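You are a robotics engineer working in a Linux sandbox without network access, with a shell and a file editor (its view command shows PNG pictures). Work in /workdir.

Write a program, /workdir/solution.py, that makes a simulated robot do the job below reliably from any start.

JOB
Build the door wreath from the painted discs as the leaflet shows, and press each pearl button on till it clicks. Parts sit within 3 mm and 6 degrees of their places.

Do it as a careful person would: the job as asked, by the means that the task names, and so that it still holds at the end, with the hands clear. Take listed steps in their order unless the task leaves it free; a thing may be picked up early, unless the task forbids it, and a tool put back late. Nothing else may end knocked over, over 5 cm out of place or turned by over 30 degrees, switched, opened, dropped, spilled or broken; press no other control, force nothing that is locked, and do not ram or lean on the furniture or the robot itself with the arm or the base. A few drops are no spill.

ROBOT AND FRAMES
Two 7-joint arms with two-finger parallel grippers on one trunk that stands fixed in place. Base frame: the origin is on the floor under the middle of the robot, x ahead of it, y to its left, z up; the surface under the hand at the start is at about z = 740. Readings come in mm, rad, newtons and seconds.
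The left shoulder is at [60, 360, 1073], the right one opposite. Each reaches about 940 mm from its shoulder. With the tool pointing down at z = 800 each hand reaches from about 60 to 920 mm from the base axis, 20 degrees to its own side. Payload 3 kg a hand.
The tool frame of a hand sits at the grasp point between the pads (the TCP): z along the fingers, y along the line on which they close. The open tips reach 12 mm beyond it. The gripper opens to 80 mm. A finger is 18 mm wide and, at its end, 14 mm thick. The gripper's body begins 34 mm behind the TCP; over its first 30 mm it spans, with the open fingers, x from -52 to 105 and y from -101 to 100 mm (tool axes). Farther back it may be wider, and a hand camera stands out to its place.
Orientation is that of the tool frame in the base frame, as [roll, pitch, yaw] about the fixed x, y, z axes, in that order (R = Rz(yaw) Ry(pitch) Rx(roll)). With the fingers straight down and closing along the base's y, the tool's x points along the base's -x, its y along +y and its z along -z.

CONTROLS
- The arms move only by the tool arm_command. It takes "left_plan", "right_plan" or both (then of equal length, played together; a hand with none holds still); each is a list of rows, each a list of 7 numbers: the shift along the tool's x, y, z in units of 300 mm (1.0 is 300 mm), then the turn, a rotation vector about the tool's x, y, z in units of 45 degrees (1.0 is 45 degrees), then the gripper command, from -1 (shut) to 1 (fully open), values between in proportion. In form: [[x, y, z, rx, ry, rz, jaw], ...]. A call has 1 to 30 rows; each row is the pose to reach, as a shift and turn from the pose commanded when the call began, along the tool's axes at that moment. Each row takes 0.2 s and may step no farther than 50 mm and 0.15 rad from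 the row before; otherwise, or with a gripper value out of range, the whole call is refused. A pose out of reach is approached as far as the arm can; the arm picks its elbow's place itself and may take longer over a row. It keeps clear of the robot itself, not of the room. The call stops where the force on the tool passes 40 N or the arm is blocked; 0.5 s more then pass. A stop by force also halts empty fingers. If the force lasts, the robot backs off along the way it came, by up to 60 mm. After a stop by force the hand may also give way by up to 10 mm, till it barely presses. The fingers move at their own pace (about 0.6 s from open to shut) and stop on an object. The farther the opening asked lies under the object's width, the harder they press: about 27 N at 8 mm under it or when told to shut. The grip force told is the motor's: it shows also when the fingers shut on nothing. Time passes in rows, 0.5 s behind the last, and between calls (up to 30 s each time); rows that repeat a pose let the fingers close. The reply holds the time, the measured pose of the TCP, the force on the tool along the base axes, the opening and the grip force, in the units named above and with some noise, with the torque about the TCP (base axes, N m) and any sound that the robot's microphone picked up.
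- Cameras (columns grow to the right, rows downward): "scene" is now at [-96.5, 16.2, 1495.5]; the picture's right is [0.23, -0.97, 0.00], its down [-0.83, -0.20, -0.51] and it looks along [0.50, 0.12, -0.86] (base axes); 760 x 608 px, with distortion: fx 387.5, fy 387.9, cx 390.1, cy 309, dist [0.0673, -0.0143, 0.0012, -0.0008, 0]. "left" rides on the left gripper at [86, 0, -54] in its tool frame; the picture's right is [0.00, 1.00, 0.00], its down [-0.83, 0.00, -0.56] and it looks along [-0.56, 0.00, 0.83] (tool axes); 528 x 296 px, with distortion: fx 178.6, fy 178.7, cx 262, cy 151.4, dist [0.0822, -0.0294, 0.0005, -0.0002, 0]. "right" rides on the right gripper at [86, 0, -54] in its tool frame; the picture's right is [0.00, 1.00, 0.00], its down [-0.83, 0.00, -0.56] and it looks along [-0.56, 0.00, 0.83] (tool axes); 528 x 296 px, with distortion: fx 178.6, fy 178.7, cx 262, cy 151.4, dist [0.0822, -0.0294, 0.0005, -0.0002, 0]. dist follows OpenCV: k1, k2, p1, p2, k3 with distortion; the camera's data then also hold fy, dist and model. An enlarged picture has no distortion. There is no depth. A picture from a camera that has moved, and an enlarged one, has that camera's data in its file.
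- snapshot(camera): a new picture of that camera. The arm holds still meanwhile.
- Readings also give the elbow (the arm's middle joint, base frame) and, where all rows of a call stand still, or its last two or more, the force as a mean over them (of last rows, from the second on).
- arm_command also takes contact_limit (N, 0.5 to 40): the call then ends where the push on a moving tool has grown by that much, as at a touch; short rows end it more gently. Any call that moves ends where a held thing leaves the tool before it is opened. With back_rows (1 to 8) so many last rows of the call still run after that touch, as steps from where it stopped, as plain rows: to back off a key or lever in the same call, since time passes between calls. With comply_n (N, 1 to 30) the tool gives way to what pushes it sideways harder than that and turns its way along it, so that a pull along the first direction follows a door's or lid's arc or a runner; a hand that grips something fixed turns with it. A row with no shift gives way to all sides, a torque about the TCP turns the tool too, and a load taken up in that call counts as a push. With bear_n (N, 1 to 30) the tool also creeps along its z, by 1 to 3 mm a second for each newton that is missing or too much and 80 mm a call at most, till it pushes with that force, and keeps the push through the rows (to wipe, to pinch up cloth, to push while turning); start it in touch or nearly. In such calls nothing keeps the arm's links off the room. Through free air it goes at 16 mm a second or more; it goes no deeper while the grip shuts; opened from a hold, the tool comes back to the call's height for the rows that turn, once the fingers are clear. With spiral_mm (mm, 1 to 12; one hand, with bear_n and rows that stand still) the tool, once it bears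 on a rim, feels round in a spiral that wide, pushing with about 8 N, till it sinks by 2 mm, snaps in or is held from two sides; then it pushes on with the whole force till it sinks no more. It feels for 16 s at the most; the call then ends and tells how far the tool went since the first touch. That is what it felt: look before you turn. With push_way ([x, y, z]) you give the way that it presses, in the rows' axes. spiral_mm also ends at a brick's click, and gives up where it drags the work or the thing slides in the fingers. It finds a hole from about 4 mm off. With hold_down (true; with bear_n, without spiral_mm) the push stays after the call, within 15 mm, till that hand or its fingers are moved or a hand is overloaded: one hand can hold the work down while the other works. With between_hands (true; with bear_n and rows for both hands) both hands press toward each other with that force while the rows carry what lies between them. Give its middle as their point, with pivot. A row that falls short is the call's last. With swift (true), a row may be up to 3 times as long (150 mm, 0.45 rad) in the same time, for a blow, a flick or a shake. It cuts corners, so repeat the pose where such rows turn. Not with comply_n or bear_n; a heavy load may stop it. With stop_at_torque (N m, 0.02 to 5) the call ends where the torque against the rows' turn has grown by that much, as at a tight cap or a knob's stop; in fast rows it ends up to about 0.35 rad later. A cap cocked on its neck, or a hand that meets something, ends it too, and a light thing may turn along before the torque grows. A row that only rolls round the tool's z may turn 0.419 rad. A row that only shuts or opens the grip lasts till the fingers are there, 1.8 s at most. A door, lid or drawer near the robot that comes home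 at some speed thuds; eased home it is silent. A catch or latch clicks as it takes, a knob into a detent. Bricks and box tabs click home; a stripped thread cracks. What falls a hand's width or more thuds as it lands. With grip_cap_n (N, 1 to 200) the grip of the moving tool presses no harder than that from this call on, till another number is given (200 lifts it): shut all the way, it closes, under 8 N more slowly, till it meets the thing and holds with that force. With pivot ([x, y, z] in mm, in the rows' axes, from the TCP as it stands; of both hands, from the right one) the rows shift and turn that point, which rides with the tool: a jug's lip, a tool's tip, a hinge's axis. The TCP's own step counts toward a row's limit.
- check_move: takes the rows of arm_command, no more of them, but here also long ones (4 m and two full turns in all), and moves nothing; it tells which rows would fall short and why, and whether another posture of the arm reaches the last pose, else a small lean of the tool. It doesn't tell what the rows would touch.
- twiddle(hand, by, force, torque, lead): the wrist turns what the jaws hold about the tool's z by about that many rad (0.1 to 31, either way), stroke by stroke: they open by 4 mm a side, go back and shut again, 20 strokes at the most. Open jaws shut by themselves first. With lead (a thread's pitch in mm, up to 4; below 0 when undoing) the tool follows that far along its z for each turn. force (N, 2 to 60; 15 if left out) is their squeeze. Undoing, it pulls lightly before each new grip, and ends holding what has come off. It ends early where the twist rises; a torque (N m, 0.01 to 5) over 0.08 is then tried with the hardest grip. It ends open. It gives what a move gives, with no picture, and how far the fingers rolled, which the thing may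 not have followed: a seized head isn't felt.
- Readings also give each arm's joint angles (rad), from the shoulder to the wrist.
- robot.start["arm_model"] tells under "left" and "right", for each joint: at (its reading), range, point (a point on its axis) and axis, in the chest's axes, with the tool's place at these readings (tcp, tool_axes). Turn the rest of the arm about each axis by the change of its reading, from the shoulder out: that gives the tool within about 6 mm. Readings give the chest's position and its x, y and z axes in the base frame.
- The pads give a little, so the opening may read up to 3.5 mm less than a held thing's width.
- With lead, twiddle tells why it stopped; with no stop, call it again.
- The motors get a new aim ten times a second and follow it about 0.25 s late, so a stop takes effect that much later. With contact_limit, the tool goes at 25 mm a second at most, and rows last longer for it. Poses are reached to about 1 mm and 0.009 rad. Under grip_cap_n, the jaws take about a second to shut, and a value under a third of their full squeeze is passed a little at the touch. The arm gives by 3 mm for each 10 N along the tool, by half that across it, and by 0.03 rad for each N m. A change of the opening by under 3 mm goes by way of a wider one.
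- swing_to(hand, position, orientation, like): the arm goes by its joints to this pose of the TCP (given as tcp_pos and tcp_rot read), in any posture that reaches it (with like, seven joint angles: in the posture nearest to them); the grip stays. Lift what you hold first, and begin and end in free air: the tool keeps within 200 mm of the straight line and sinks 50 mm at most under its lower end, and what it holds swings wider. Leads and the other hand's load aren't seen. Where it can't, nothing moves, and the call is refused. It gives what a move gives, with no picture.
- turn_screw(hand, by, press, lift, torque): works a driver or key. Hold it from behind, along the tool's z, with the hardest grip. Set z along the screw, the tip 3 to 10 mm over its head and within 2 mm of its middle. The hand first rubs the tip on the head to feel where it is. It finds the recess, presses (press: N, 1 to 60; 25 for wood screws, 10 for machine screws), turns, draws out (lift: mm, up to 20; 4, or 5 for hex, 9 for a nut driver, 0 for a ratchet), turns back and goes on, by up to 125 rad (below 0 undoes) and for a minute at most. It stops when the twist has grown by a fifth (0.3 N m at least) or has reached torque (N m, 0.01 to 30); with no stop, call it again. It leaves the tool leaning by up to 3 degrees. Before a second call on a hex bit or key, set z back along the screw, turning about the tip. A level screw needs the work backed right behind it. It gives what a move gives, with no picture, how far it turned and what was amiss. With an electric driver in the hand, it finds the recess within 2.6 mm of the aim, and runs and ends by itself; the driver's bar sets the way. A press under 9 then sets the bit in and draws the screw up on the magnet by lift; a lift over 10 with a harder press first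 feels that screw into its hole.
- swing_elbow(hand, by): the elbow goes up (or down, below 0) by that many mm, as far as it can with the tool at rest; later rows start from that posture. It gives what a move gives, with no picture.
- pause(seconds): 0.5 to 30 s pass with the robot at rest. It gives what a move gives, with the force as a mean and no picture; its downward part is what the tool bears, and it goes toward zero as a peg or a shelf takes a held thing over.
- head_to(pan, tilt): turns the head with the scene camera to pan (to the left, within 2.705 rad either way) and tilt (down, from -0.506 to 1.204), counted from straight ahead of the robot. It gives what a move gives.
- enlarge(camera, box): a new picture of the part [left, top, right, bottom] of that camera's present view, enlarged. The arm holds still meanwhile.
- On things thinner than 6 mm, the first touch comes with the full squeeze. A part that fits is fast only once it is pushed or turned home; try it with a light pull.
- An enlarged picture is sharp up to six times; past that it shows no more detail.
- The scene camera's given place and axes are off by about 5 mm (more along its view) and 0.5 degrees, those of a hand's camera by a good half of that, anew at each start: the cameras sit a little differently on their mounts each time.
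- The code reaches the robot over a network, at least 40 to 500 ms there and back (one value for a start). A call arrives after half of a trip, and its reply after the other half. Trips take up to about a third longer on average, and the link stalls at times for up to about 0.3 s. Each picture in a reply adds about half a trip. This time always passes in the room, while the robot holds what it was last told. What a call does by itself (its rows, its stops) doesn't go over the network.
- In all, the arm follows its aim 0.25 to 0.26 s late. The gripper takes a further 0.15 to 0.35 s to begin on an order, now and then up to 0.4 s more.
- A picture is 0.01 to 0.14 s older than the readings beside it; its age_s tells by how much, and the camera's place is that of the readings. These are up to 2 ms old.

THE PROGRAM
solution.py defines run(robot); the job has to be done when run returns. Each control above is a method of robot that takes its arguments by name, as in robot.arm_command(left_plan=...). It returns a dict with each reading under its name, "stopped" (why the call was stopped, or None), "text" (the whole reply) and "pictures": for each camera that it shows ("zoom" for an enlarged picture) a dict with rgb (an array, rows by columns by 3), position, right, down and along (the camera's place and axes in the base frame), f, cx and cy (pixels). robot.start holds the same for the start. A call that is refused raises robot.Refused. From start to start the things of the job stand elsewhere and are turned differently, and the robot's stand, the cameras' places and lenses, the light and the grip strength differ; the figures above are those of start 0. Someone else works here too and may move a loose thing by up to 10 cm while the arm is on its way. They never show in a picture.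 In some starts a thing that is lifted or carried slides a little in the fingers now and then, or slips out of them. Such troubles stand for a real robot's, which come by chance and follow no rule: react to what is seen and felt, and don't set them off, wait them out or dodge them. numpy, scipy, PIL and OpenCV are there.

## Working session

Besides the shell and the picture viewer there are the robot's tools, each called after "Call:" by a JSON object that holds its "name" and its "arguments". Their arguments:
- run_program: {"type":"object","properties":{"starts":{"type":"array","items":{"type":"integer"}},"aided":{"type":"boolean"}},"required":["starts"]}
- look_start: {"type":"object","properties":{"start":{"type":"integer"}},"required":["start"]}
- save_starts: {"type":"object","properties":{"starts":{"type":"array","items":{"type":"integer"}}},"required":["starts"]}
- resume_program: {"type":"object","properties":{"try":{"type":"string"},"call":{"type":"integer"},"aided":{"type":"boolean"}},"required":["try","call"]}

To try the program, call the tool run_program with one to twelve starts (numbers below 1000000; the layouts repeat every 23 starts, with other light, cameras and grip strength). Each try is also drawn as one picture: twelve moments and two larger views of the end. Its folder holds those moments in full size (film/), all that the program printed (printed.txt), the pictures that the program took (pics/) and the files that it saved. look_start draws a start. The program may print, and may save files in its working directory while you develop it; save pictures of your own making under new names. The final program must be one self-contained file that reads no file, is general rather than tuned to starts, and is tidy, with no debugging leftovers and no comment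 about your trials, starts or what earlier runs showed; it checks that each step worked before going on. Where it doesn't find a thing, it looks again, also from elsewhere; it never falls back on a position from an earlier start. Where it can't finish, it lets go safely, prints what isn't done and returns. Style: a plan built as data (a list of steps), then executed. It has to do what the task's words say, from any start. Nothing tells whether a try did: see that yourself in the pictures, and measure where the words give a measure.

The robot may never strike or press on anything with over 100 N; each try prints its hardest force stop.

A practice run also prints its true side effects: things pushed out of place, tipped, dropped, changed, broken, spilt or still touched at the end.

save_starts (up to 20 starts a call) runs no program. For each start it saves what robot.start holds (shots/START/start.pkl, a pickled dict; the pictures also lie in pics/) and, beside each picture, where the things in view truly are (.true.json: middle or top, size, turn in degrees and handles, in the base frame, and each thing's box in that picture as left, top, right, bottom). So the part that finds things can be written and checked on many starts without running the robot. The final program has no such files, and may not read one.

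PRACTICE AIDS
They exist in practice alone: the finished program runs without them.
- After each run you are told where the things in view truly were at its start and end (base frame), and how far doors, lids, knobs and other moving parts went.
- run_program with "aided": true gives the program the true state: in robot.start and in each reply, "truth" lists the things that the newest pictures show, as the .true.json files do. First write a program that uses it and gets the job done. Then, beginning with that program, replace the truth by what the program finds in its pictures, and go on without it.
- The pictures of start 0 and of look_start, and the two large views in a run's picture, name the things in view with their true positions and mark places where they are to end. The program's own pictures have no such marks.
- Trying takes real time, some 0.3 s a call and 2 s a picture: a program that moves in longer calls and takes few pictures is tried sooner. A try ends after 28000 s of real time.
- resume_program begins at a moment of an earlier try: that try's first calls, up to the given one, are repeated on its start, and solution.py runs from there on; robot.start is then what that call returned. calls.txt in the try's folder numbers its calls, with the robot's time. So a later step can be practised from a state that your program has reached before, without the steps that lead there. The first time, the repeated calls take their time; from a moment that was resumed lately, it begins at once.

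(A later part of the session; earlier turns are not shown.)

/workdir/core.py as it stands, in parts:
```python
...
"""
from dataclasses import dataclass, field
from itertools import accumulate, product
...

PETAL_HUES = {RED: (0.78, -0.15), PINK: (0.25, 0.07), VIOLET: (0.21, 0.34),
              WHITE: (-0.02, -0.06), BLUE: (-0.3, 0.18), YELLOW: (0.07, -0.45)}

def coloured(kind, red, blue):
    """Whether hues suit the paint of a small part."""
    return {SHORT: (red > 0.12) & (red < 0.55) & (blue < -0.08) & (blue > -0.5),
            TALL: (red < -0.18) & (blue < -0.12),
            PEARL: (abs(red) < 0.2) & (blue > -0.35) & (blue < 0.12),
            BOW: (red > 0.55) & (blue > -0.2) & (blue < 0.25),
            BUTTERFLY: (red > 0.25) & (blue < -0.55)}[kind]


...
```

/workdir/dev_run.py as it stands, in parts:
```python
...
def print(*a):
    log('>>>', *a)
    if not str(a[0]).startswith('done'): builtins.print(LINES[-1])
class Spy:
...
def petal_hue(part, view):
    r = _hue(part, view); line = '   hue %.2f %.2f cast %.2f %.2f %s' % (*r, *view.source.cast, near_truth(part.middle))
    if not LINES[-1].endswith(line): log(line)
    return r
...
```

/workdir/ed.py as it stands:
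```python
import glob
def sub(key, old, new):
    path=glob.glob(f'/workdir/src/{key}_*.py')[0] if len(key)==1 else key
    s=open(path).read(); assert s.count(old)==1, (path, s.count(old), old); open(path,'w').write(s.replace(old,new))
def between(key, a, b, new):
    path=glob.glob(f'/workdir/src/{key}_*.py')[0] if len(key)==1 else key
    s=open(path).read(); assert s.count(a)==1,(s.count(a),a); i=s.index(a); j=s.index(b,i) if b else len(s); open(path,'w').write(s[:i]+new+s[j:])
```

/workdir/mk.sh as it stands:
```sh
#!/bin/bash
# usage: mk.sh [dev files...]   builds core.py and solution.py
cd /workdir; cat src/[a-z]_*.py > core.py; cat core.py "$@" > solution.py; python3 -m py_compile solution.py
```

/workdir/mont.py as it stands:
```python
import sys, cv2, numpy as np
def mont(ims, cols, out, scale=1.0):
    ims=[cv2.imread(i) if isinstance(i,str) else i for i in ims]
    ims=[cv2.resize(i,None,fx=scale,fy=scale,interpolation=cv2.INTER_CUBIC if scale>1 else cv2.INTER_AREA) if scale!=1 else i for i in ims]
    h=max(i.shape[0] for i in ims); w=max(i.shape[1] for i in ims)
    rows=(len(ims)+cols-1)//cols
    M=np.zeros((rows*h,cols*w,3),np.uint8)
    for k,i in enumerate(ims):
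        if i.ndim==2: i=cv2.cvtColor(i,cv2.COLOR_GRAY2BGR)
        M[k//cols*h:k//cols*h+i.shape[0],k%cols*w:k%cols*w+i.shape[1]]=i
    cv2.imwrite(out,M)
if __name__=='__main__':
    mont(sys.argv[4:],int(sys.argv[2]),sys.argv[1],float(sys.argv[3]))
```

```bash
cd /workdir; cat src/g_survey.py
```

```text
GOOD_FIT, POOR_FIT = 0.55, 0.42
TILES = grid([70], (400, 0, -400))  # of the scene camera's pictures, on the table
STATIONS = grid((-90, 170), (450, 150, -150, -450))  # where the hands look for hidden parts


class Surveyor:
    """Finds the things on the bench and keeps the world up to date."""

    def __init__(self, robot, world):
        self.world = world
        self.head = Head(robot)
        self.hands = [Hand(robot, name, world) for name in ("left", "right")]
        self.calibrated = False
        self.mirages = []  # places where a close look showed no part

    def use(self, hand):
        """The hand, with the other one out of its way."""
        for other in self.hands:
            if other is not hand:
                other.park()
        return hand

    def nearest_hand(self, point):
        return min(self.hands, key=lambda hand: norm(hand.shoulder - point))

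    def survey(self):
        """Find the fixtures and the loose parts afresh."""
        if self.world.table is None:
            self.find_bench()
        if not self.calibrated:
            self.calibrate()
        self.scan_from_above(KINDS)
        for station in placed(self.world.table, STATIONS):
            if not any(self.world.missing(kind) for kind in KINDS):
                return
            hand = self.use(self.nearest_hand(station))
            goals = hand.vantages(station, 300, 15, aim=(22, 0))[:12]
            if len(goals):
                hand.travel(goals)
                self.scan(hand.photograph(station, 400), station, KINDS)
        self.mirages.clear()

    def find_bench(self):
        """Look about for the ring, and take the table and the leaflet from there."""
        for hand in self.hands:
            hand.withdraw()
        for target in polar(550, np.array([15, -30, 60, -75]), TABLE_HEIGHT):
            if self.find_ring(self.head.face(target), target):
                world = self.world
                self.place_table(self.head.face(spot(world.wreath.pose)), shift(spot(world.wreath.pose)))
                world.leaflet = world.table @ shift(X * LEAFLET_AHEAD)
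                return
        raise Setback("the ring is not to be seen")

    def find_ring(self, view, centre):
        """Whether the ring is found, wherever it lies in the view."""
        wreath = self.world.wreath
        overhead = Overhead(view, centre, (450, 750), 4, 75)
        places = [point for point, _ in overhead.rings()[:3]]
        if wreath.pose is not None:
            places.insert(0, spot(wreath.pose))
        for place in places:
            near = view.source.photograph(place, 520)
            guesses = shift((*place[:2], TABLE_HEIGHT)) @ turn(Z, np.arange(0, 360, 4))
            pose, fit = locate(wreath.shape(), [near], guesses, 120 if wreath.mounted() else 32, 4, ON_TABLE)
            if fit > GOOD_FIT:
                wreath.pose = pose
                return True
        return False

    @staticmethod
    def fixture(shape, views, guess, radius, least):
        pose, fit = locate(shape, views, guess @ turn(Z, np.arange(-12, 13, 2)), radius, 4, ON_TABLE)
        if fit < least:
            raise Setback("the bench does not look as expected")
        return pose

    def place_table(self, view, guess):
        self.world.table = self.fixture(TABLE, [view], guess, 130, POOR_FIT)

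    def scan_from_above(self, kinds):
        """Find the fixtures, and parts of the kinds, with the scene camera."""
        world, head = self.world, self.head
        self.use(None)
        whole = head.enlarge(np.zeros(2), head.frame)
        self.place_table(whole, world.table)
        world.leaflet = self.fixture(LEAFLET, [whole], world.table @ shift(X * LEAFLET_AHEAD), 130, 0.25)
        if not self.find_ring(whole, spot(world.table)):
            raise Setback("the ring is not to be seen")
        centres = placed(world.table, TILES)
        tiles = [head.photograph(centre, 600) for centre in centres]
        world.boards = [self.fixture(BOARD, [tile], world.table @ shift(place), 110, 0.25)
                        for tile, place in zip(tiles[::2], BOARD_PLACES)]
        world.parts = []
        for tile, centre in zip(tiles, centres):
            self.scan(tile, centre, kinds)
        return tiles

    def calibrate(self):
        """Calibrate each hand's camera on a disc, and the scene camera on both of these discs."""
        self.head.mount = np.eye(4)
        tiles = self.scan_from_above(DISCS)
        discs = []
        for hand in self.hands:
            handy = hand.shoulder * [0, 0.6, 0] + 450 * X + TABLE_HEIGHT * Z
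            choices = [part for part in self.world.parts if part not in discs]
            if not choices:
                raise Setback("too few discs are to be seen")
            discs.append(min(choices, key=lambda part: norm(part.middle - handy) + 300 * self.doubted(part.middle)))
            try:
                self.use(hand).calibrate(discs[-1])
            except Setback:
                self.mirages.append(discs[-1].middle)
                raise
        both = Shape(2.5, upper=[placed(part.pose, line) for part in discs for line in part.kind.shape.upper])
        offset, _ = locate(both, tiles, [np.eye(4)], 36, 2, ON_TABLE)
        self.head.mount = shift(-spot(offset) @ self.head.placement[:3, :3])
        refine(both, np.eye(4), tiles, (5, 4, 3, 2, 1, 1), [FIXED] * 6, calibrate=self.head)
        if min(agreement(part.kind.shape, part.pose, tiles, 1) for part in discs) < GOOD_FIT:
            raise Setback("the cameras disagree about the discs")
        self.calibrated, self.world.doubt, self.mirages = True, 3.0, []

    def doubted(self, point):
        return sum(norm((point - mirage)[:2]) < 15 for mirage in self.mirages)

    def scan(self, view, centre, kinds):
        """Add the parts of the kinds that the view hints at and an enlarged picture bears out."""
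        world, overhead = self.world, Overhead(view, centre, (300, 300), 1.5, 55 if view.tool is not None else 70)
        wanted = [kind for kind in DISCS if kind in kinds and world.missing(kind)]
        if wanted:
            found = list(self.sightings(view, overhead.discs(), wanted[0]))
            misfits = [[norm(self.petal_hue(part, near) - PETAL_HUES[kind]) for kind in wanted] for part, near in found]
            for row, column in zip(*linear_sum_assignment(np.reshape(misfits, (-1, len(wanted))))):
                if misfits[row][column] < 0.3:
                    world.parts.append(Part(wanted[column], found[row][0].pose, found[row][0].fit))
        for kind in (BOW, BUTTERFLY, TALL, SHORT, PEARL):
            if kind in kinds and (world.loose(kind) or world.missing(kind)):
                for part, _ in self.sightings(view, overhead.blobs(kind), kind):
                    world.parts.append(part)
                    if world.missing(kind) < 0:
                        world.parts.remove(min(world.loose(kind), key=lambda other: other.fit))

    def sightings(self, view, hints, kind):
        """The new parts of the kind at the hinted places, each with its enlarged picture."""
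        world = self.world
        for point, _ in hints:
            known = world.surroundings() + world.things()
            if not world.on_table(point[None])[0] or world.hidden(point, view.eye, known):
                continue
            near = view.source.photograph(point, 2.4 * kind.extent + 30)
            part = self.examine(kind, [near], point, 8 + kind.span / 4)
            if part.fit > POOR_FIT and not (self.calibrated and self.doubted(part.middle)):
                yield part, near

    @staticmethod
    def petal_hue(part, view):
        petals = placed(part.pose, np.vstack([circle(radius, 1) for radius in range(22, 46, 3)]))
        return np.median(hues(view.colours(petals)), axis=1) - view.source.cast

    def examine(self, kind, views, point, radius, but=None):
        """The part of the kind that best explains the views near the point."""
        levels = self.world.levels(point, but)
        guesses = resting_poses(kind, point, views[-1].eye, levels)
        step = 2 if kind.span else 1
        pose, fit = locate(kind.shape, views, guesses, radius, step, LOOSE, keep=6)
        if kind.reversible and tilt(pose) > 90:
            pose = pose @ shift(Z * kind.height) @ turn(X, 180)
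        level = min(levels, key=lambda level: abs(level - pose[2, 3]))
        if kind.extent * np.radians(tilt(pose)) < 1.8 and abs(level - pose[2, 3]) < 2.5:
            middle = Part(kind, pose).middle
            pose = shift((*middle[:2], level)) @ turn(Z, heading(pose[:3, 0]))
            pose = refine(kind.shape, pose, views, (2.5, 1.5, 1, 0.7), ON_TABLE)
        return Part(kind, pose, fit)

    def measure(self, hand, part):
        """Look at a part from close by, until two looks agree on how it lies."""
        kind, views, eyes = part.kind, [], []
        for _ in range(4):
            view = hand.look(part.middle, 2.2 * kind.extent + 35, unlike=eyes, but=part)
            eyes.append(view.eye)
            found = self.examine(kind, views[-1:] + [view], part.middle, 14, but=part)
            if found.fit > POOR_FIT:
                as_before = max(tilt(found.pose), tilt(part.pose)) < 1 and norm(found.middle - part.middle) < 3
                part.pose, part.fit = found.pose, found.fit
                if found.fit > GOOD_FIT and (views or as_before):
                    return
                views.append(view)
            elif views:
                views.clear()
            elif len(eyes) > 1:
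                break
        self.world.parts.remove(part)
        self.mirages.append(part.middle)
        raise Setback(f"the {kind.name} is not where it was seen")

    @staticmethod
    def confirm(hand, part):
        """Check, from just over a part, that it is still there, and trim its place."""
        view = hand.photograph(part.middle, 2.2 * part.kind.extent + 20)
        slack = (FREE, FREE, FIXED, FIXED, FIXED, FREE if part.kind.keyed else FIXED)
        pose, fit = locate(part.kind.shape, [view], [part.pose], 4, 1, slack)
        if fit < POOR_FIT:
            raise Setback(f"the {part.kind.name} has moved")
        part.pose = pose

    @staticmethod
    def check_grip(hand):
        """See how the held part really sits between the fingers."""
        part, kind = hand.held, hand.held.kind
        view = hand.photograph(placed(hand.pose, part.middle[None])[0], 1.3 * kind.extent + 30)
        swings = shift(part.middle) @ turn(Y, np.array([0, -10, 10, -20, 20, -35, 35])) @ shift(-part.middle)
        slack = (1.0, 1.0, 0.3, 0.5, FREE if kind.keyed else 0.5, 5)
        pose, fit = locate(kind.shape, [view], hand.pose @ swings @ part.pose, 8, 1, slack, hand.pose[:3, [0, 2, 1]])
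        if fit < POOR_FIT:
            raise Setback(f"the {kind.name} sits badly in the fingers")
        found = Part(kind, inv(hand.pose) @ pose)
        turned_by = np.degrees(norm(rotation_vector(inv(part.pose) @ found.pose)))
        if kind.span or norm(found.middle - part.middle) > 1.5 or turned_by > 6:
            part.pose = found.pose

    def check_peg(self, hand, peg):
        """Measure the peg with the camera of the hand that is about to use it."""
        wreath = self.world.wreath
        view = hand.photograph((wreath.tip(peg) + spot(wreath.seat(peg))) / 2, 60)
        slack = (FREE, FREE, FIXED, FIXED, FIXED, FIXED)
        pose, fit = locate(wreath.peg_shape(peg), [view], [wreath.pose], 5, 0.7, slack)
        if fit < POOR_FIT:
            raise Setback("the peg is not where it was seen")
        wreath.pose = pose

    def check_seat(self, hand, kind, peg):
        """Whether a part of the kind sits on the peg's seat; from elsewhere too, if in doubt."""
        seat, eyes = self.world.wreath.seat(peg), []
        span = 2.2 * kind.extent + 35
        view = hand.photograph(spot(seat), span)
        for _ in range(3):
            slack = (0.5, 0.5, FREE, 1, 1, FREE if kind.keyed else FIXED)
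            pose, fit = locate(kind.shape, [view], shift(np.outer((0, 2, 4, 7, 11), Z)) @ seat, 1, 1, slack)
            turned_by = np.degrees(norm(rotation_vector(inv(seat) @ pose)))
            if fit > POOR_FIT and norm(spot(pose) - spot(seat)) < 2.5 and turned_by < 5:
                return True
            eyes.append(view.eye)
            view = hand.look(spot(seat) + Z * kind.height, span, unlike=eyes)
        return False

    def track_wreath(self, hand):
        """Follow small shifts and turns of the wreath, in a wide picture from where the hand is."""
        wreath = self.world.wreath
        view = hand.photograph(spot(wreath.pose), 400)
        wreath.pose = refine(wreath.shape(), wreath.pose, [view], (4, 3, 2, 1.5, 1), (2, 2, FIXED, FIXED, FIXED, 1))
```

```bash
cd /workdir; cat src/h_planning.py src/i_builder.py
```

```text
# --------------------------------------------------------------------------------- planning

PAD_HALF, PAD_DEPTHS = 7.5, (-8, 11)  # the part of a pad that can be relied on
LEAST_GAP = 1.2
YAWS = turn(Z, np.arange(0, 360, 15))


@dataclass(eq=False)
class Grip:
    """A way for a hand to take a part."""
    hand: Hand
    hold: np.ndarray  # the part's pose in the tool frame
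    width: float
    play: float  # between each open finger and the part
    cost: float
    direct: bool = False  # the part can go on its peg without being put down first


def standoff(tools, length):
    """Tool poses drawn back from a grip, as steeply as the pads let the part pass."""
    across = tools[..., :3, 1]
    return shift(unit(Z - across * across[..., 2:]) * length) @ tools


def grip_poses(part):
    """Tool poses that would hold the part, with the widths and how poor each hold is."""
    kind, axis = part.kind, part.pose[:3, 2]
    across = unit(np.cross(Z, axis)) if 1 < tilt(part.pose) < 179 else Y
    closings = [(turn(axis, spin)[:3, :3] @ across, 2 * kind.radius) for spin in range(0, 360, 15)]
    closings += [(side * axis, kind.height) for side in (1, -1) if not kind.span]
    line = np.outer(np.arange(kind.deck + 0.5, kind.height - kind.crown), Z)
    offsets = np.array(list(product((0, -4, 4), [0], (0, 4, 6.5, 8, 10, 12))), float)
    frames, widths = [], []
    for closing, width in closings:
        if abs(closing[2]) < 0.55:
            fingers = unit(closing * closing[2] - Z)
            frame = shift(placed(part.pose, line).mean(0) if width != kind.height else part.middle)
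            frame[:3, :3] = np.column_stack([np.cross(closing, fingers), closing, fingers])
            frames.append(frame)
            widths.append(width)
    within = (turn(Y, np.arange(-35, 57, 7))[:, None] @ shift(-offsets)).reshape(-1, 4, 4)
    tools = (np.array(frames)[:, None] @ within).reshape(-1, 4, 4)
    widths = np.repeat(widths, len(within))
    x, _, z = placed(inv(tools) @ part.pose, line).T
    touching = (abs(x) < PAD_HALF) & (z > PAD_DEPTHS[0]) & (z < PAD_DEPTHS[1])
    length = touching.sum(0)
    poorness = np.maximum(10 - length, 0) * 0.6 + abs((x * touching).sum(0)) / np.maximum(length, 1) * 0.4
    poorness += 6 * abs(tools[:, 2, 1]) + angle_between(tools[:, :3, 2], -Z) / 15
    return tools[length >= 5], widths[length >= 5], poorness[length >= 5]


def the_right_way_up(kind, hold):
    """The hold, with a reversible part's top toward the hand."""
    return hold @ shift(Z * kind.height) @ turn(X, 180) if kind.reversible and hold[2, 2] > 0 else hold


class Planner:
    """Chooses grips, and the tool poses at which a held part is mounted or put down."""

    def __init__(self, world, hands):
        self.world, self.hands = world, hands

    def grips(self, hand, part):
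        """The grips that are within reach and clear of everything, best first."""
        world = self.world
        tools, widths, costs = grip_poses(part)
        usable = hand.reaches(tools) & hand.reaches(standoff(tools, 45))
        under, around = world.floors() + part.prisms()[1:], world.obstacles(part)
        grips = []
        for width in set(widths[usable]):
            chosen = np.flatnonzero(usable & (widths == width))
            chosen = chosen[hand.clearance(tools[chosen], under, width + 5) > LEAST_GAP]
            room = hand.clearance(tools[chosen], around, width + 5)
            chosen, room = chosen[room > LEAST_GAP], room[room > LEAST_GAP]
            if not len(chosen):
                continue
            wide = hand.clearance(tools[chosen], under + around, width + 11) > LEAST_GAP
            total = costs[chosen] + hand.effort(tools[chosen]) / 2 + np.maximum(7 - room, 0) * 0.7 + 2 * ~wide
            grips += [Grip(hand, inv(tool) @ part.pose, width, 5.5 if roomy else 2.5, cost)
                      for tool, roomy, cost in zip(tools[chosen], wide, total)]
        return sorted(grips, key=lambda grip: grip.cost)

    def choose(self, part, peg, hands, mount=True):
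        """The best grip for getting the part onto the peg, or nearer to that; None if there is none."""
        kind, options = part.kind, []
        for hand in hands:
            distinct = {}
            for grip in self.grips(hand, part):
                hold = grip.hold[:3] if kind.keyed else grip.hold[:3, 2:]
                distinct.setdefault(tuple(np.round(hold, 1).ravel() + 0.0), grip)
            for rank, grip in enumerate(distinct.values()):
                held = Part(kind, the_right_way_up(kind, grip.hold))
                costs = self.mountings(hand, held, peg, part.pose @ inv(grip.hold))[1] if mount and rank < 200 else []
                grip.direct = len(costs) > 0
                grip.cost += costs[0] if grip.direct else 40 + min(self.landings(hand, held, grip.width)[1], default=np.inf)
                options.append(grip)
                if grip.direct and rank >= 12:
                    break
        for grip in sorted(options, key=lambda grip: grip.cost)[:12]:
            if np.isfinite(grip.cost) and grip.hand.route(standoff(part.pose @ inv(grip.hold), 45)) is not None:
                return grip
        return None

    def lookout(self, tools, kind, peg):
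        """From tool poses at a seat, those from which the camera sees the peg past the held part."""
        level = self.world.wreath.level(peg)
        back = -unit(tools[..., :3, 0] * [1, 1, 0]) * (kind.span + 12)
        return shift(back + Z * (max(peg.top + 20, 84 if kind.span else 0) - level)) @ tools

    def mountings(self, hand, held, peg, start=None):
        """The tool poses that seat the held part on the peg, best first, and their costs."""
        kind, solids = held.kind, self.world.solids()
        tools = self.world.wreath.seat(peg) @ (YAWS[:1] if kind.keyed else YAWS) @ inv(held.pose)
        lean = angle_between(tools[0, :3, 2], -Z)
        if lean > 40:
            return tools[:0], []
        lookouts = self.lookout(tools, kind, peg)
        reached = hand.reaches(tools) & hand.reaches(lookouts)
        if not reached.any():
            return tools[:0], []
        tools, lookouts = tools[reached], lookouts[reached]
        opening = 2 * kind.radius + 11
        seated, raised, looking = hand.clearance(np.stack([tools, shift(Z * 7) @ tools, lookouts]), solids, opening)
        costs = hand.effort(tools, start) / 2 + lean / 8 + np.maximum(8 - raised, 0) + np.maximum(1.2 - seated, 0) * 3
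        order = [k for k in np.argsort(costs) if seated[k] > 0.3 and raised[k] > 3 and looking[k] > 8]
        return tools[order], costs[order]

    @staticmethod
    def landings(hand, held, width):
        """Tool poses that rest the held part on a floor at the origin, best first, and their costs.

        Best is a part that ends upright; next best is one that lies on its side.
        """
        kind = held.kind
        tools = fingers_down(0, np.arange(-42, 64, 3))
        tools = shift(-placed(tools, held.middle[None])[:, 0] * [1, 1, 0]
                      - np.outer(kind.lowest(tools @ held.pose), Z)) @ tools
        leans = tilt(tools @ held.pose)
        costs = np.where(leans < kind.rights_itself - 6, 16 * leans / kind.rights_itself,
                         np.where(abs(leans - 90) < 25, 30 + abs(leans - 90) / 4, np.inf))
        costs += angle_between(tools[:, :3, 2], -Z) / 40
        clear = lowest_point(tools, width + 11) > LEAST_GAP - 0.7
        order = [k for k in np.argsort(costs) if clear[k] and np.isfinite(costs[k])]
        return tools[order], costs[order]

    def handy(self, hand, points):
        """Which points the hand reaches in a plain posture."""
        tools = shift(points + 20 * Z)[:, None] @ np.concatenate([YAWS[::3] @ fingers_down(0, pitch) for pitch in (0, 14)])
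        return (hand.posture(tools)[3] > 0.3).any(1)

    def free_places(self, kind, peg, near):
        """Roomy places on the floors, from where a hand can get to the peg, and their costs."""
        world = self.world
        points = placed(world.table, grid(np.arange(-140, 300, 15), np.arange(-540, 541, 15)))
        room = np.min([prism_gaps(solid, points)[0] for solid in world.obstacles()], axis=0)
        room = np.minimum(room, norm((points - spot(world.wreath.pose))[:, :2], axis=1) - 170)
        for board in world.floors()[1:]:
            beside = prism_gaps(board, points)[0]
            room = np.minimum(room, abs(beside))
            points[beside < 0, 2] += BOARD_TOP
        room -= kind.extent
        points, room = points[room > 6], room[room > 6]
        useful = np.zeros(len(points), bool)
        for hand in self.hands:
            if self.handy(hand, world.wreath.tip(peg)[None])[0]:
                useful |= self.handy(hand, points)
        costs = np.maximum(35 - room, 0) / 3 + norm(points - near, axis=1) / 150 + 25 * ~useful
        return points, costs + 4 * ~world.on_table(points, 130)

    def put_downs(self, hand, peg):
        """Tool poses at which the held part can be put down, best first."""
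        held, world = hand.held, self.world
        landings, landing_costs = self.landings(hand, held, hand.opening)
        places, place_costs = self.free_places(held.kind, peg, spot(hand.pose))
        landings = (YAWS[:, None] @ landings).reshape(-1, 4, 4)
        costs = place_costs[:, None] + np.tile(landing_costs, len(YAWS))
        for batch in np.array_split(np.argsort(costs, axis=None)[:60000], 20):
            place, landing = np.unravel_index(batch, costs.shape)
            tools = shift(places[place]) @ landings[landing]
            clear = hand.reaches(tools) & hand.reaches(shift(Z * 70) @ tools)
            clear[clear] = hand.clearance(tools[clear], world.obstacles(), hand.opening + 11) > 6
            clear[clear] = hand.clearance(tools[clear], world.floors(), hand.opening + 11) > LEAST_GAP - 0.8
            if clear.any():
                return tools[clear][np.argsort(costs.flat[batch][clear] + hand.effort(tools[clear]) / 2)]
        return landings[:0]


# --------------------------------------------------------------------------------- building


@dataclass(frozen=True)
class Step:
    """Put a part of the kind on the peg, as the leaflet's picture of that number shows."""
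    picture: int
    kind: Kind
    peg: Peg

    def __str__(self):
        return f"picture {self.picture}, {self.kind.name} at {self.peg.bearing} degrees from the hanger"


PLAN = [
    *[Step(2, SHORT, peg) for peg in SHORT_PEGS],
    Step(3, RED, RED_PEG), Step(3, PINK, PINK_PEG), Step(3, VIOLET, VIOLET_PEG),
    *[Step(4, TALL, peg) for peg in TALL_PEGS],
    Step(5, WHITE, WHITE_PEG), Step(5, BLUE, BLUE_PEG), Step(5, YELLOW, YELLOW_PEG),
    *[Step(6, PEARL, peg) for peg in SHORT_PEGS + TALL_PEGS],
    Step(7, BUTTERFLY, BUTTERFLY_POST), Step(7, BOW, BOW_POST),
]
ATTEMPTS = 12


class Builder:
    """Carries out steps: takes a part, turns it upright if need be, and mounts it."""

    def __init__(self, robot):
        self.robot, self.world = robot, World()
        self.surveyor = Surveyor(robot, self.world)
        self.hands = self.surveyor.hands
        self.planner = Planner(self.world, self.hands)
        self.unsure = True  # the bench has to be surveyed before the next move

    def carry_out(self, step):
        """Whether the step got done."""
        for _ in range(ATTEMPTS):
            try:
                self.empty_hands(step.peg)
                if self.unsure or not self.world.loose(step.kind):
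                    self.surveyor.survey()
                    self.unsure = False
                if self.advance(step):
                    return True
            except (Setback, self.robot.Refused) as setback:
                print(f"{step}: {setback}")
                self.unsure = True
        return False

    def advance(self, step):
        """Move one part; whether that completed the step."""
        ring = spot(self.world.wreath.pose)
        parts = sorted(self.world.loose(step.kind), key=lambda part: norm(part.middle - ring) + 5 * tilt(part.pose))
        if not parts:
            raise Setback(f"no {step.kind.name} is to be seen")
        moves = [(other, False) for other in self.in_the_way(parts[0], step.peg)]
        moves += [(part, True) for part in parts] + [(other, False) for other in self.neighbours(parts)]
        for part, mount in moves:
            grip = self.planner.choose(part, step.peg, self.hands, mount)
            if grip is None:
                continue
            hand = self.surveyor.use(grip.hand)
            self.surveyor.measure(hand, part)
            grip = self.planner.choose(part, step.peg, [hand], mount)
            if grip is None:
                return False
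            self.pick(part, grip)
            if grip.direct and self.mount(hand, step.peg):
                return True
            self.put_down(hand, step.peg)
            return False
        raise Setback(f"no {step.kind.name} can be gripped")

    def in_the_way(self, part, peg):
        """The loose parts that lie on this one, or that it would cover on the peg."""
        span, seat = part.kind.span, spot(self.world.wreath.seat(peg))
        for other in self.world.parts:
            lies_on = (norm((other.middle - part.middle)[:2]) < span + other.kind.span - 15 * other.kind.keyed
                       and other.kind.lowest(other.pose) > part.kind.lowest(part.pose) + 0.5)
            covered = norm((other.middle - seat)[:2]) < span + other.kind.extent + (12 if span else 25)
            if other is not part and (lies_on or covered):
                yield other

    def neighbours(self, parts):
        """The other loose parts that may keep the fingers from these."""
        return [other for other in self.world.parts if other not in parts
                and any(distance(other.prisms(), part.middle[None], 50)[0] < 35 for part in parts)]

    def pick(self, part, grip):
        hand, kind = grip.hand, part.kind
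        hand.jaw = grip.width + 2 * grip.play
        hand.travel([standoff(part.pose @ inv(grip.hold), 45)])
        self.surveyor.confirm(hand, part)
        tool = part.pose @ inv(grip.hold)
        hand.settle(standoff(tool, kind.height + 6 if tilt(part.pose) < 10 else 28))
        if hand.touch(tool, 6)[0] > 2:
            hand.mishaps.append(tool)
            raise Setback(f"something keeps the fingers from the {kind.name}")
        hand.set_jaw(0)
        if not -4 < hand.opening - grip.width < 1:
            hand.mishaps.append(tool)
            raise Setback(f"the fingers did not close well on the {kind.name}")
        taken = Part(kind, inv(hand.pose) @ part.pose)
        hand.held = Part(kind, the_right_way_up(kind, shift(-Y * taken.middle[1]) @ taken.pose))
        self.world.parts.remove(part)
        hand.rise(14, step=4)
        hand.rise(30)

    def mount(self, hand, peg):
        """Put the held part on the peg; False if it cannot go on as it is held."""
        kind, wreath = hand.held.kind, self.world.wreath
        for _ in range(3):
            tools, _ = self.planner.mountings(hand, hand.held, peg)
            if not len(tools):
                return False
            hand.travel(self.planner.lookout(tools, kind, peg))
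            self.surveyor.check_peg(hand, peg)
            self.surveyor.check_grip(hand)
            tools, _ = self.planner.mountings(hand, hand.held, peg)
            turns = np.degrees(norm(rotation_vector(inv(hand.pose) @ tools), axis=1)) if len(tools) else [180]
            if min(turns) > 25:
                continue
            tool = tools[np.argmin(turns)]
            if self.slide_on(hand, tool, peg):
                hand.release()
                if not self.surveyor.check_seat(hand, kind, peg):
                    raise Setback(f"the {kind.name} is not on its seat")
                wreath.stacks[peg].append(kind)
                return True
            hand.mishaps.append(tool)
            hand.rise(20)
        raise Setback(f"the {kind.name} does not go on")

    def slide_on(self, hand, tool, peg):
        """Lower the held part over the peg toward its seated tool pose; whether it went on."""
        depth = peg.top - self.world.wreath.level(peg)
        hand.glide(shift(Z * (hand.pose[2, 3] - tool[2, 3])) @ tool)
        hand.settle(shift(Z * (depth + 3)) @ tool)
        if hand.held.kind.clicks:
            return any("snap" in hand.touch(shift(-Z * beyond) @ tool, newtons)[1]["text"]
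                       for beyond, newtons in ((1, 4), (5, 15)))
        return any(hand.touch(shift(-Z) @ tool, newtons)[0] < 3.5 for newtons in (4, 6))

    def put_down(self, hand, peg):
        """Stand the held part on a free place, as upright as the grip allows."""
        held = hand.held
        for _ in range(4):
            tools = self.planner.put_downs(hand, peg)[:20]
            hand.travel(shift(Z * 25) @ tools)
            tool = tools[np.argmin([norm(shift(Z * 25) @ tool - hand.pose) for tool in tools])]
            if hand.touch(shift(-Z * 4) @ tool, 3)[0] < 12:
                pose = hand.pose @ held.pose
                if tilt(pose) < held.kind.rights_itself:
                    pose = shift((*spot(pose)[:2], held.kind.lowest(tool @ held.pose))) @ turn(Z, heading(pose[:3, 0]))
                self.world.parts.append(Part(held.kind, pose))
                return hand.release()
            hand.mishaps.append(tool)
        raise Setback(f"no free place for the {held.kind.name}")

    def empty_hands(self, peg):
        """After a setback, put down what a hand still holds."""
        for hand in self.hands:
            if hand.held:
                hand.set_jaw(0)
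            if hand.held and hand.opening > 8:
                self.put_down(hand, peg)
            elif hand.jaw == 0:
                hand.release()

    def finish(self):
        """Leave the hands empty and clear of the bench."""
        for _ in range(3):
            try:
                if self.world.leaflet is not None:
                    self.empty_hands(PEGS[0])
                    self.surveyor.use(None)
                return
            except (Setback, self.robot.Refused) as setback:
                print(f"clearing the hands: {setback}")


def run(robot):
    builder = Builder(robot)
    steps = list(PLAN)
    while steps and builder.carry_out(steps[0]):
        print(f"done: {steps.pop(0)}")
    builder.finish()
    for step in steps:
        print(f"NOT DONE: {step}")
```

```bash
cd /workdir; cat > /tmp/e.py <<'E'
import sys; sys.path.insert(0,'/workdir')
from ed import *
between('f','PETAL_HUES = {','def coloured','''PETAL_HUES = {RED: (0.9, -0.14), PINK: (0.31, 0.12), VIOLET: (0.22, 0.38),
              WHITE: (-0.01, -0.04), BLUE: (-0.33, 0.21), YELLOW: (0.1, -0.62)}


def petal_misfit(kind, hue):
    """How far a hue is from that of a disc's petals, which may look paler or stronger."""
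    wanted = np.array(PETAL_HUES[kind])
    return norm(hue - wanted * np.clip(hue @ wanted / (wanted @ wanted), 0.7, 1.3))


''')
sub('g','norm(self.petal_hue(part, near) - PETAL_HUES[kind])','petal_misfit(kind, self.petal_hue(part, near))')
sub('g','misfits[row][column] < 0.3','misfits[row][column] < 0.2')
sub('dev_run.py',"if not str(a[0]).startswith('done'): builtins.print(LINES[-1])","if not str(a[0]).startswith(('done', 'NOT')): builtins.print(LINES[-1][:260] if 'Trace' not in LINES[-1] else LINES[-1])")
sub('a','from dataclasses import dataclass, field','from dataclasses import dataclass')
E
python3 /tmp/e.py; ./mk.sh dev_run.py; cat ov.py calls.py
```

```text
# ov.py RUN pattern [first last] [cols scale] : montage of overlays
import sys, pickle, re, glob, cv2
from mont import mont
run=sys.argv[1]; run=glob.glob(f'runs/{int(run):03d}_*')[0] if run.isdigit() else run
O=pickle.load(open(run+'/over.pkl','rb')); a=[float(x) for x in sys.argv[3:]]+[0,1e9,4,.8][len(sys.argv)-3:]
ims=[cv2.imdecode(i,1) for n,t,i in O if re.search(sys.argv[2],t) and a[0]<=n<=a[1]]
ims=[cv2.resize(i,None,fx=296/i.shape[0],fy=296/i.shape[0],interpolation=cv2.INTER_AREA) if i.shape[0]>296 and a[3]<=1 else i for i in ims]
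print(len(ims)); mont(ims[:36],int(a[2]),'v/a.png',a[3])
import pickle,sys,glob,numpy as np
np.set_printoptions(precision=2,suppress=True,linewidth=220)
D=pickle.load(open(glob.glob(f'runs/{int(sys.argv[1]):03d}_*')[0]+'/rec.pkl','rb')); a,b=int(sys.argv[2]),int(sys.argv[3]); n=0
for name,k,c in D['log']:
    if not isinstance(c,str): n+=1
    if a<=n<=b:
        if name=='enlarge': print(n,name,k); continue
        if isinstance(c,str): print(n,name,'REFUSED',c); continue
        s='left' if 'left_plan' in k or k.get('hand')=='left' else 'right'; P=k.get(s+'_plan')
        print(n,name,s,len(P) if P else '',np.array(P[-1])*[300,300,300,45,45,45,1] if P else '',{x:y for x,y in k.items() if 'plan' not in x},c['clock'],c[s+'_tcp_pos'],c[s+'_tcp_rot'],'w',c[s+'_gripper_width'],'F',c[s+'_wrist_force'],'J',c[s+'_joint angles'],'E',c[s+'_elbow'],c['stopped'] or '')
        if len(sys.argv)>4: print('    ',c['text'][:int(sys.argv[4])])
```

Call:
{"name": "run_program", "arguments": {"starts": [0], "aided": true}}

```text
start 0: the program ran to its end; ended at 387 s after 508 calls; force stops 0; side effects: none; picture: runs/010_start0/film.png
truly, at the start (base frame, mm): wreath ring middle [448.0, 190.0, 772.0], turned -90.0 degrees; short spacer middle [606.0, 346.0, 746.0], turned -2.0 degrees; violet flower disc middle [353.0, 570.0, 756.0], turned -90.0 degrees; tall spacer middle [336.0, -337.0, 754.0], turned 70.0 degrees; yellow flower disc middle [353.0, -190.0, 756.0], turned -40.0 degrees; short spacer middle [309.0, 431.0, 755.0], turned -113.0 degrees; pink flower disc middle [456.0, 440.0, 756.0], turned 10.0 degrees; tall spacer middle [456.0, -193.0, 763.0], turned -90.0 degrees; blue flower disc middle [456.0, -60.0, 756.0], turned 60.0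 degrees; red flower disc middle [559.0, 570.0, 756.0], turned 110.0 degrees; tall spacer middle [349.0, 25.0, 750.0], turned 2.0 degrees; white flower disc middle [559.0, -190.0, 756.0], turned 160.0 degrees; wooden bow middle [566.0, 440.0, 758.0], turned -90.0 degrees; wooden butterfly middle [577.0, -60.0, 758.0], turned -90.0 degrees; pearl button middle [573.0, 709.0, 748.0], turned -127.0 degrees; pearl button middle [304.0, -58.0, 757.0], turned 147.0 degrees
truly, at the end (base frame, mm): wreath ring middle [448.0, 191.0, 772.0], turned -90.0 degrees; short spacer middle [363.0, 244.0, 760.0], turned -81.0 degrees; violet flower disc middle [353.0, 570.0, 756.0], turned -90.0 degrees; tall spacer middle [336.0, -337.0, 754.0], turned 70.0 degrees; yellow flower disc middle [353.0, -190.0, 756.0], turned -40.0 degrees; short spacer middle [309.0, 431.0, 755.0], turned -113.0 degrees; pink flower disc middle [456.0, 440.0, 756.0], turned 10.0 degrees; tall spacer middle [456.0, -193.0, 763.0], turned -90.0 degrees; blue flower disc middle [456.0, -60.0, 756.0], turned 60.0 degrees; short spacer middle [533.0, 245.0, 760.0], turned -170.0 degrees; red flower disc middle [559.0, 570.0, 756.0], turned 110.0 degrees; tall spacer middle [349.0, 25.0, 750.0], turned 2.0 degrees; white flower disc middle [559.0, -190.0, 756.0], turned 160.0 degrees; wooden bow middle [566.0, 440.0, 758.0], turned -90.0 degrees; wooden butterfly middle [577.0, -60.0, 758.0], turned -90.0 degrees; pearl button middle [573.0, 709.0, 748.0], turned -127.0 degrees
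[139 142s] >>> picture 2, short spacer at 150 degrees from the hanger: the left hand did not arrive: the arm fell short
[235 243s] >>> picture 2, short spacer at -90 degrees from the hanger: no short spacer can be gripped
[261 246s] >>> picture 2, short spacer at -90 degrees from the hanger: no short spacer can be gripped
[286 246s] >>> picture 2, short spacer at -90 degrees from the hanger: no short spacer can be gripped
[310 246s] >>> picture 2, short spacer at -90 degrees from the hanger: no short spacer can be gripped
[335 246s] >>> picture 2, short spacer at -90 degrees from the hanger: no short spacer can be gripped
[360 246s] >>> picture 2, short spacer at -90 degrees from the hanger: no short spacer can be gripped
[384 246s] >>> picture 2, short spacer at -90 degrees from the hanger: no short spacer can be gripped
[408 246s] >>> picture 2, short spacer at -90 degrees from the hanger: no short spacer can be gripped
[433 246s] >>> picture 2, short spacer at -90 degrees from the hanger: no short spacer can be gripped
[458 246s] >>> picture 2, short spacer at -90 degrees from the hanger: no short spacer can be gripped
[483 246s] >>> picture 2, short spacer at -90 degrees from the hanger: no short spacer can be gripped
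[508 246s] >>> picture 2, short spacer at -90 degrees from the hanger: no short spacer can be gripped
END calls 508 pics 391 robot 246s real 611s cpu 120s done 2
```

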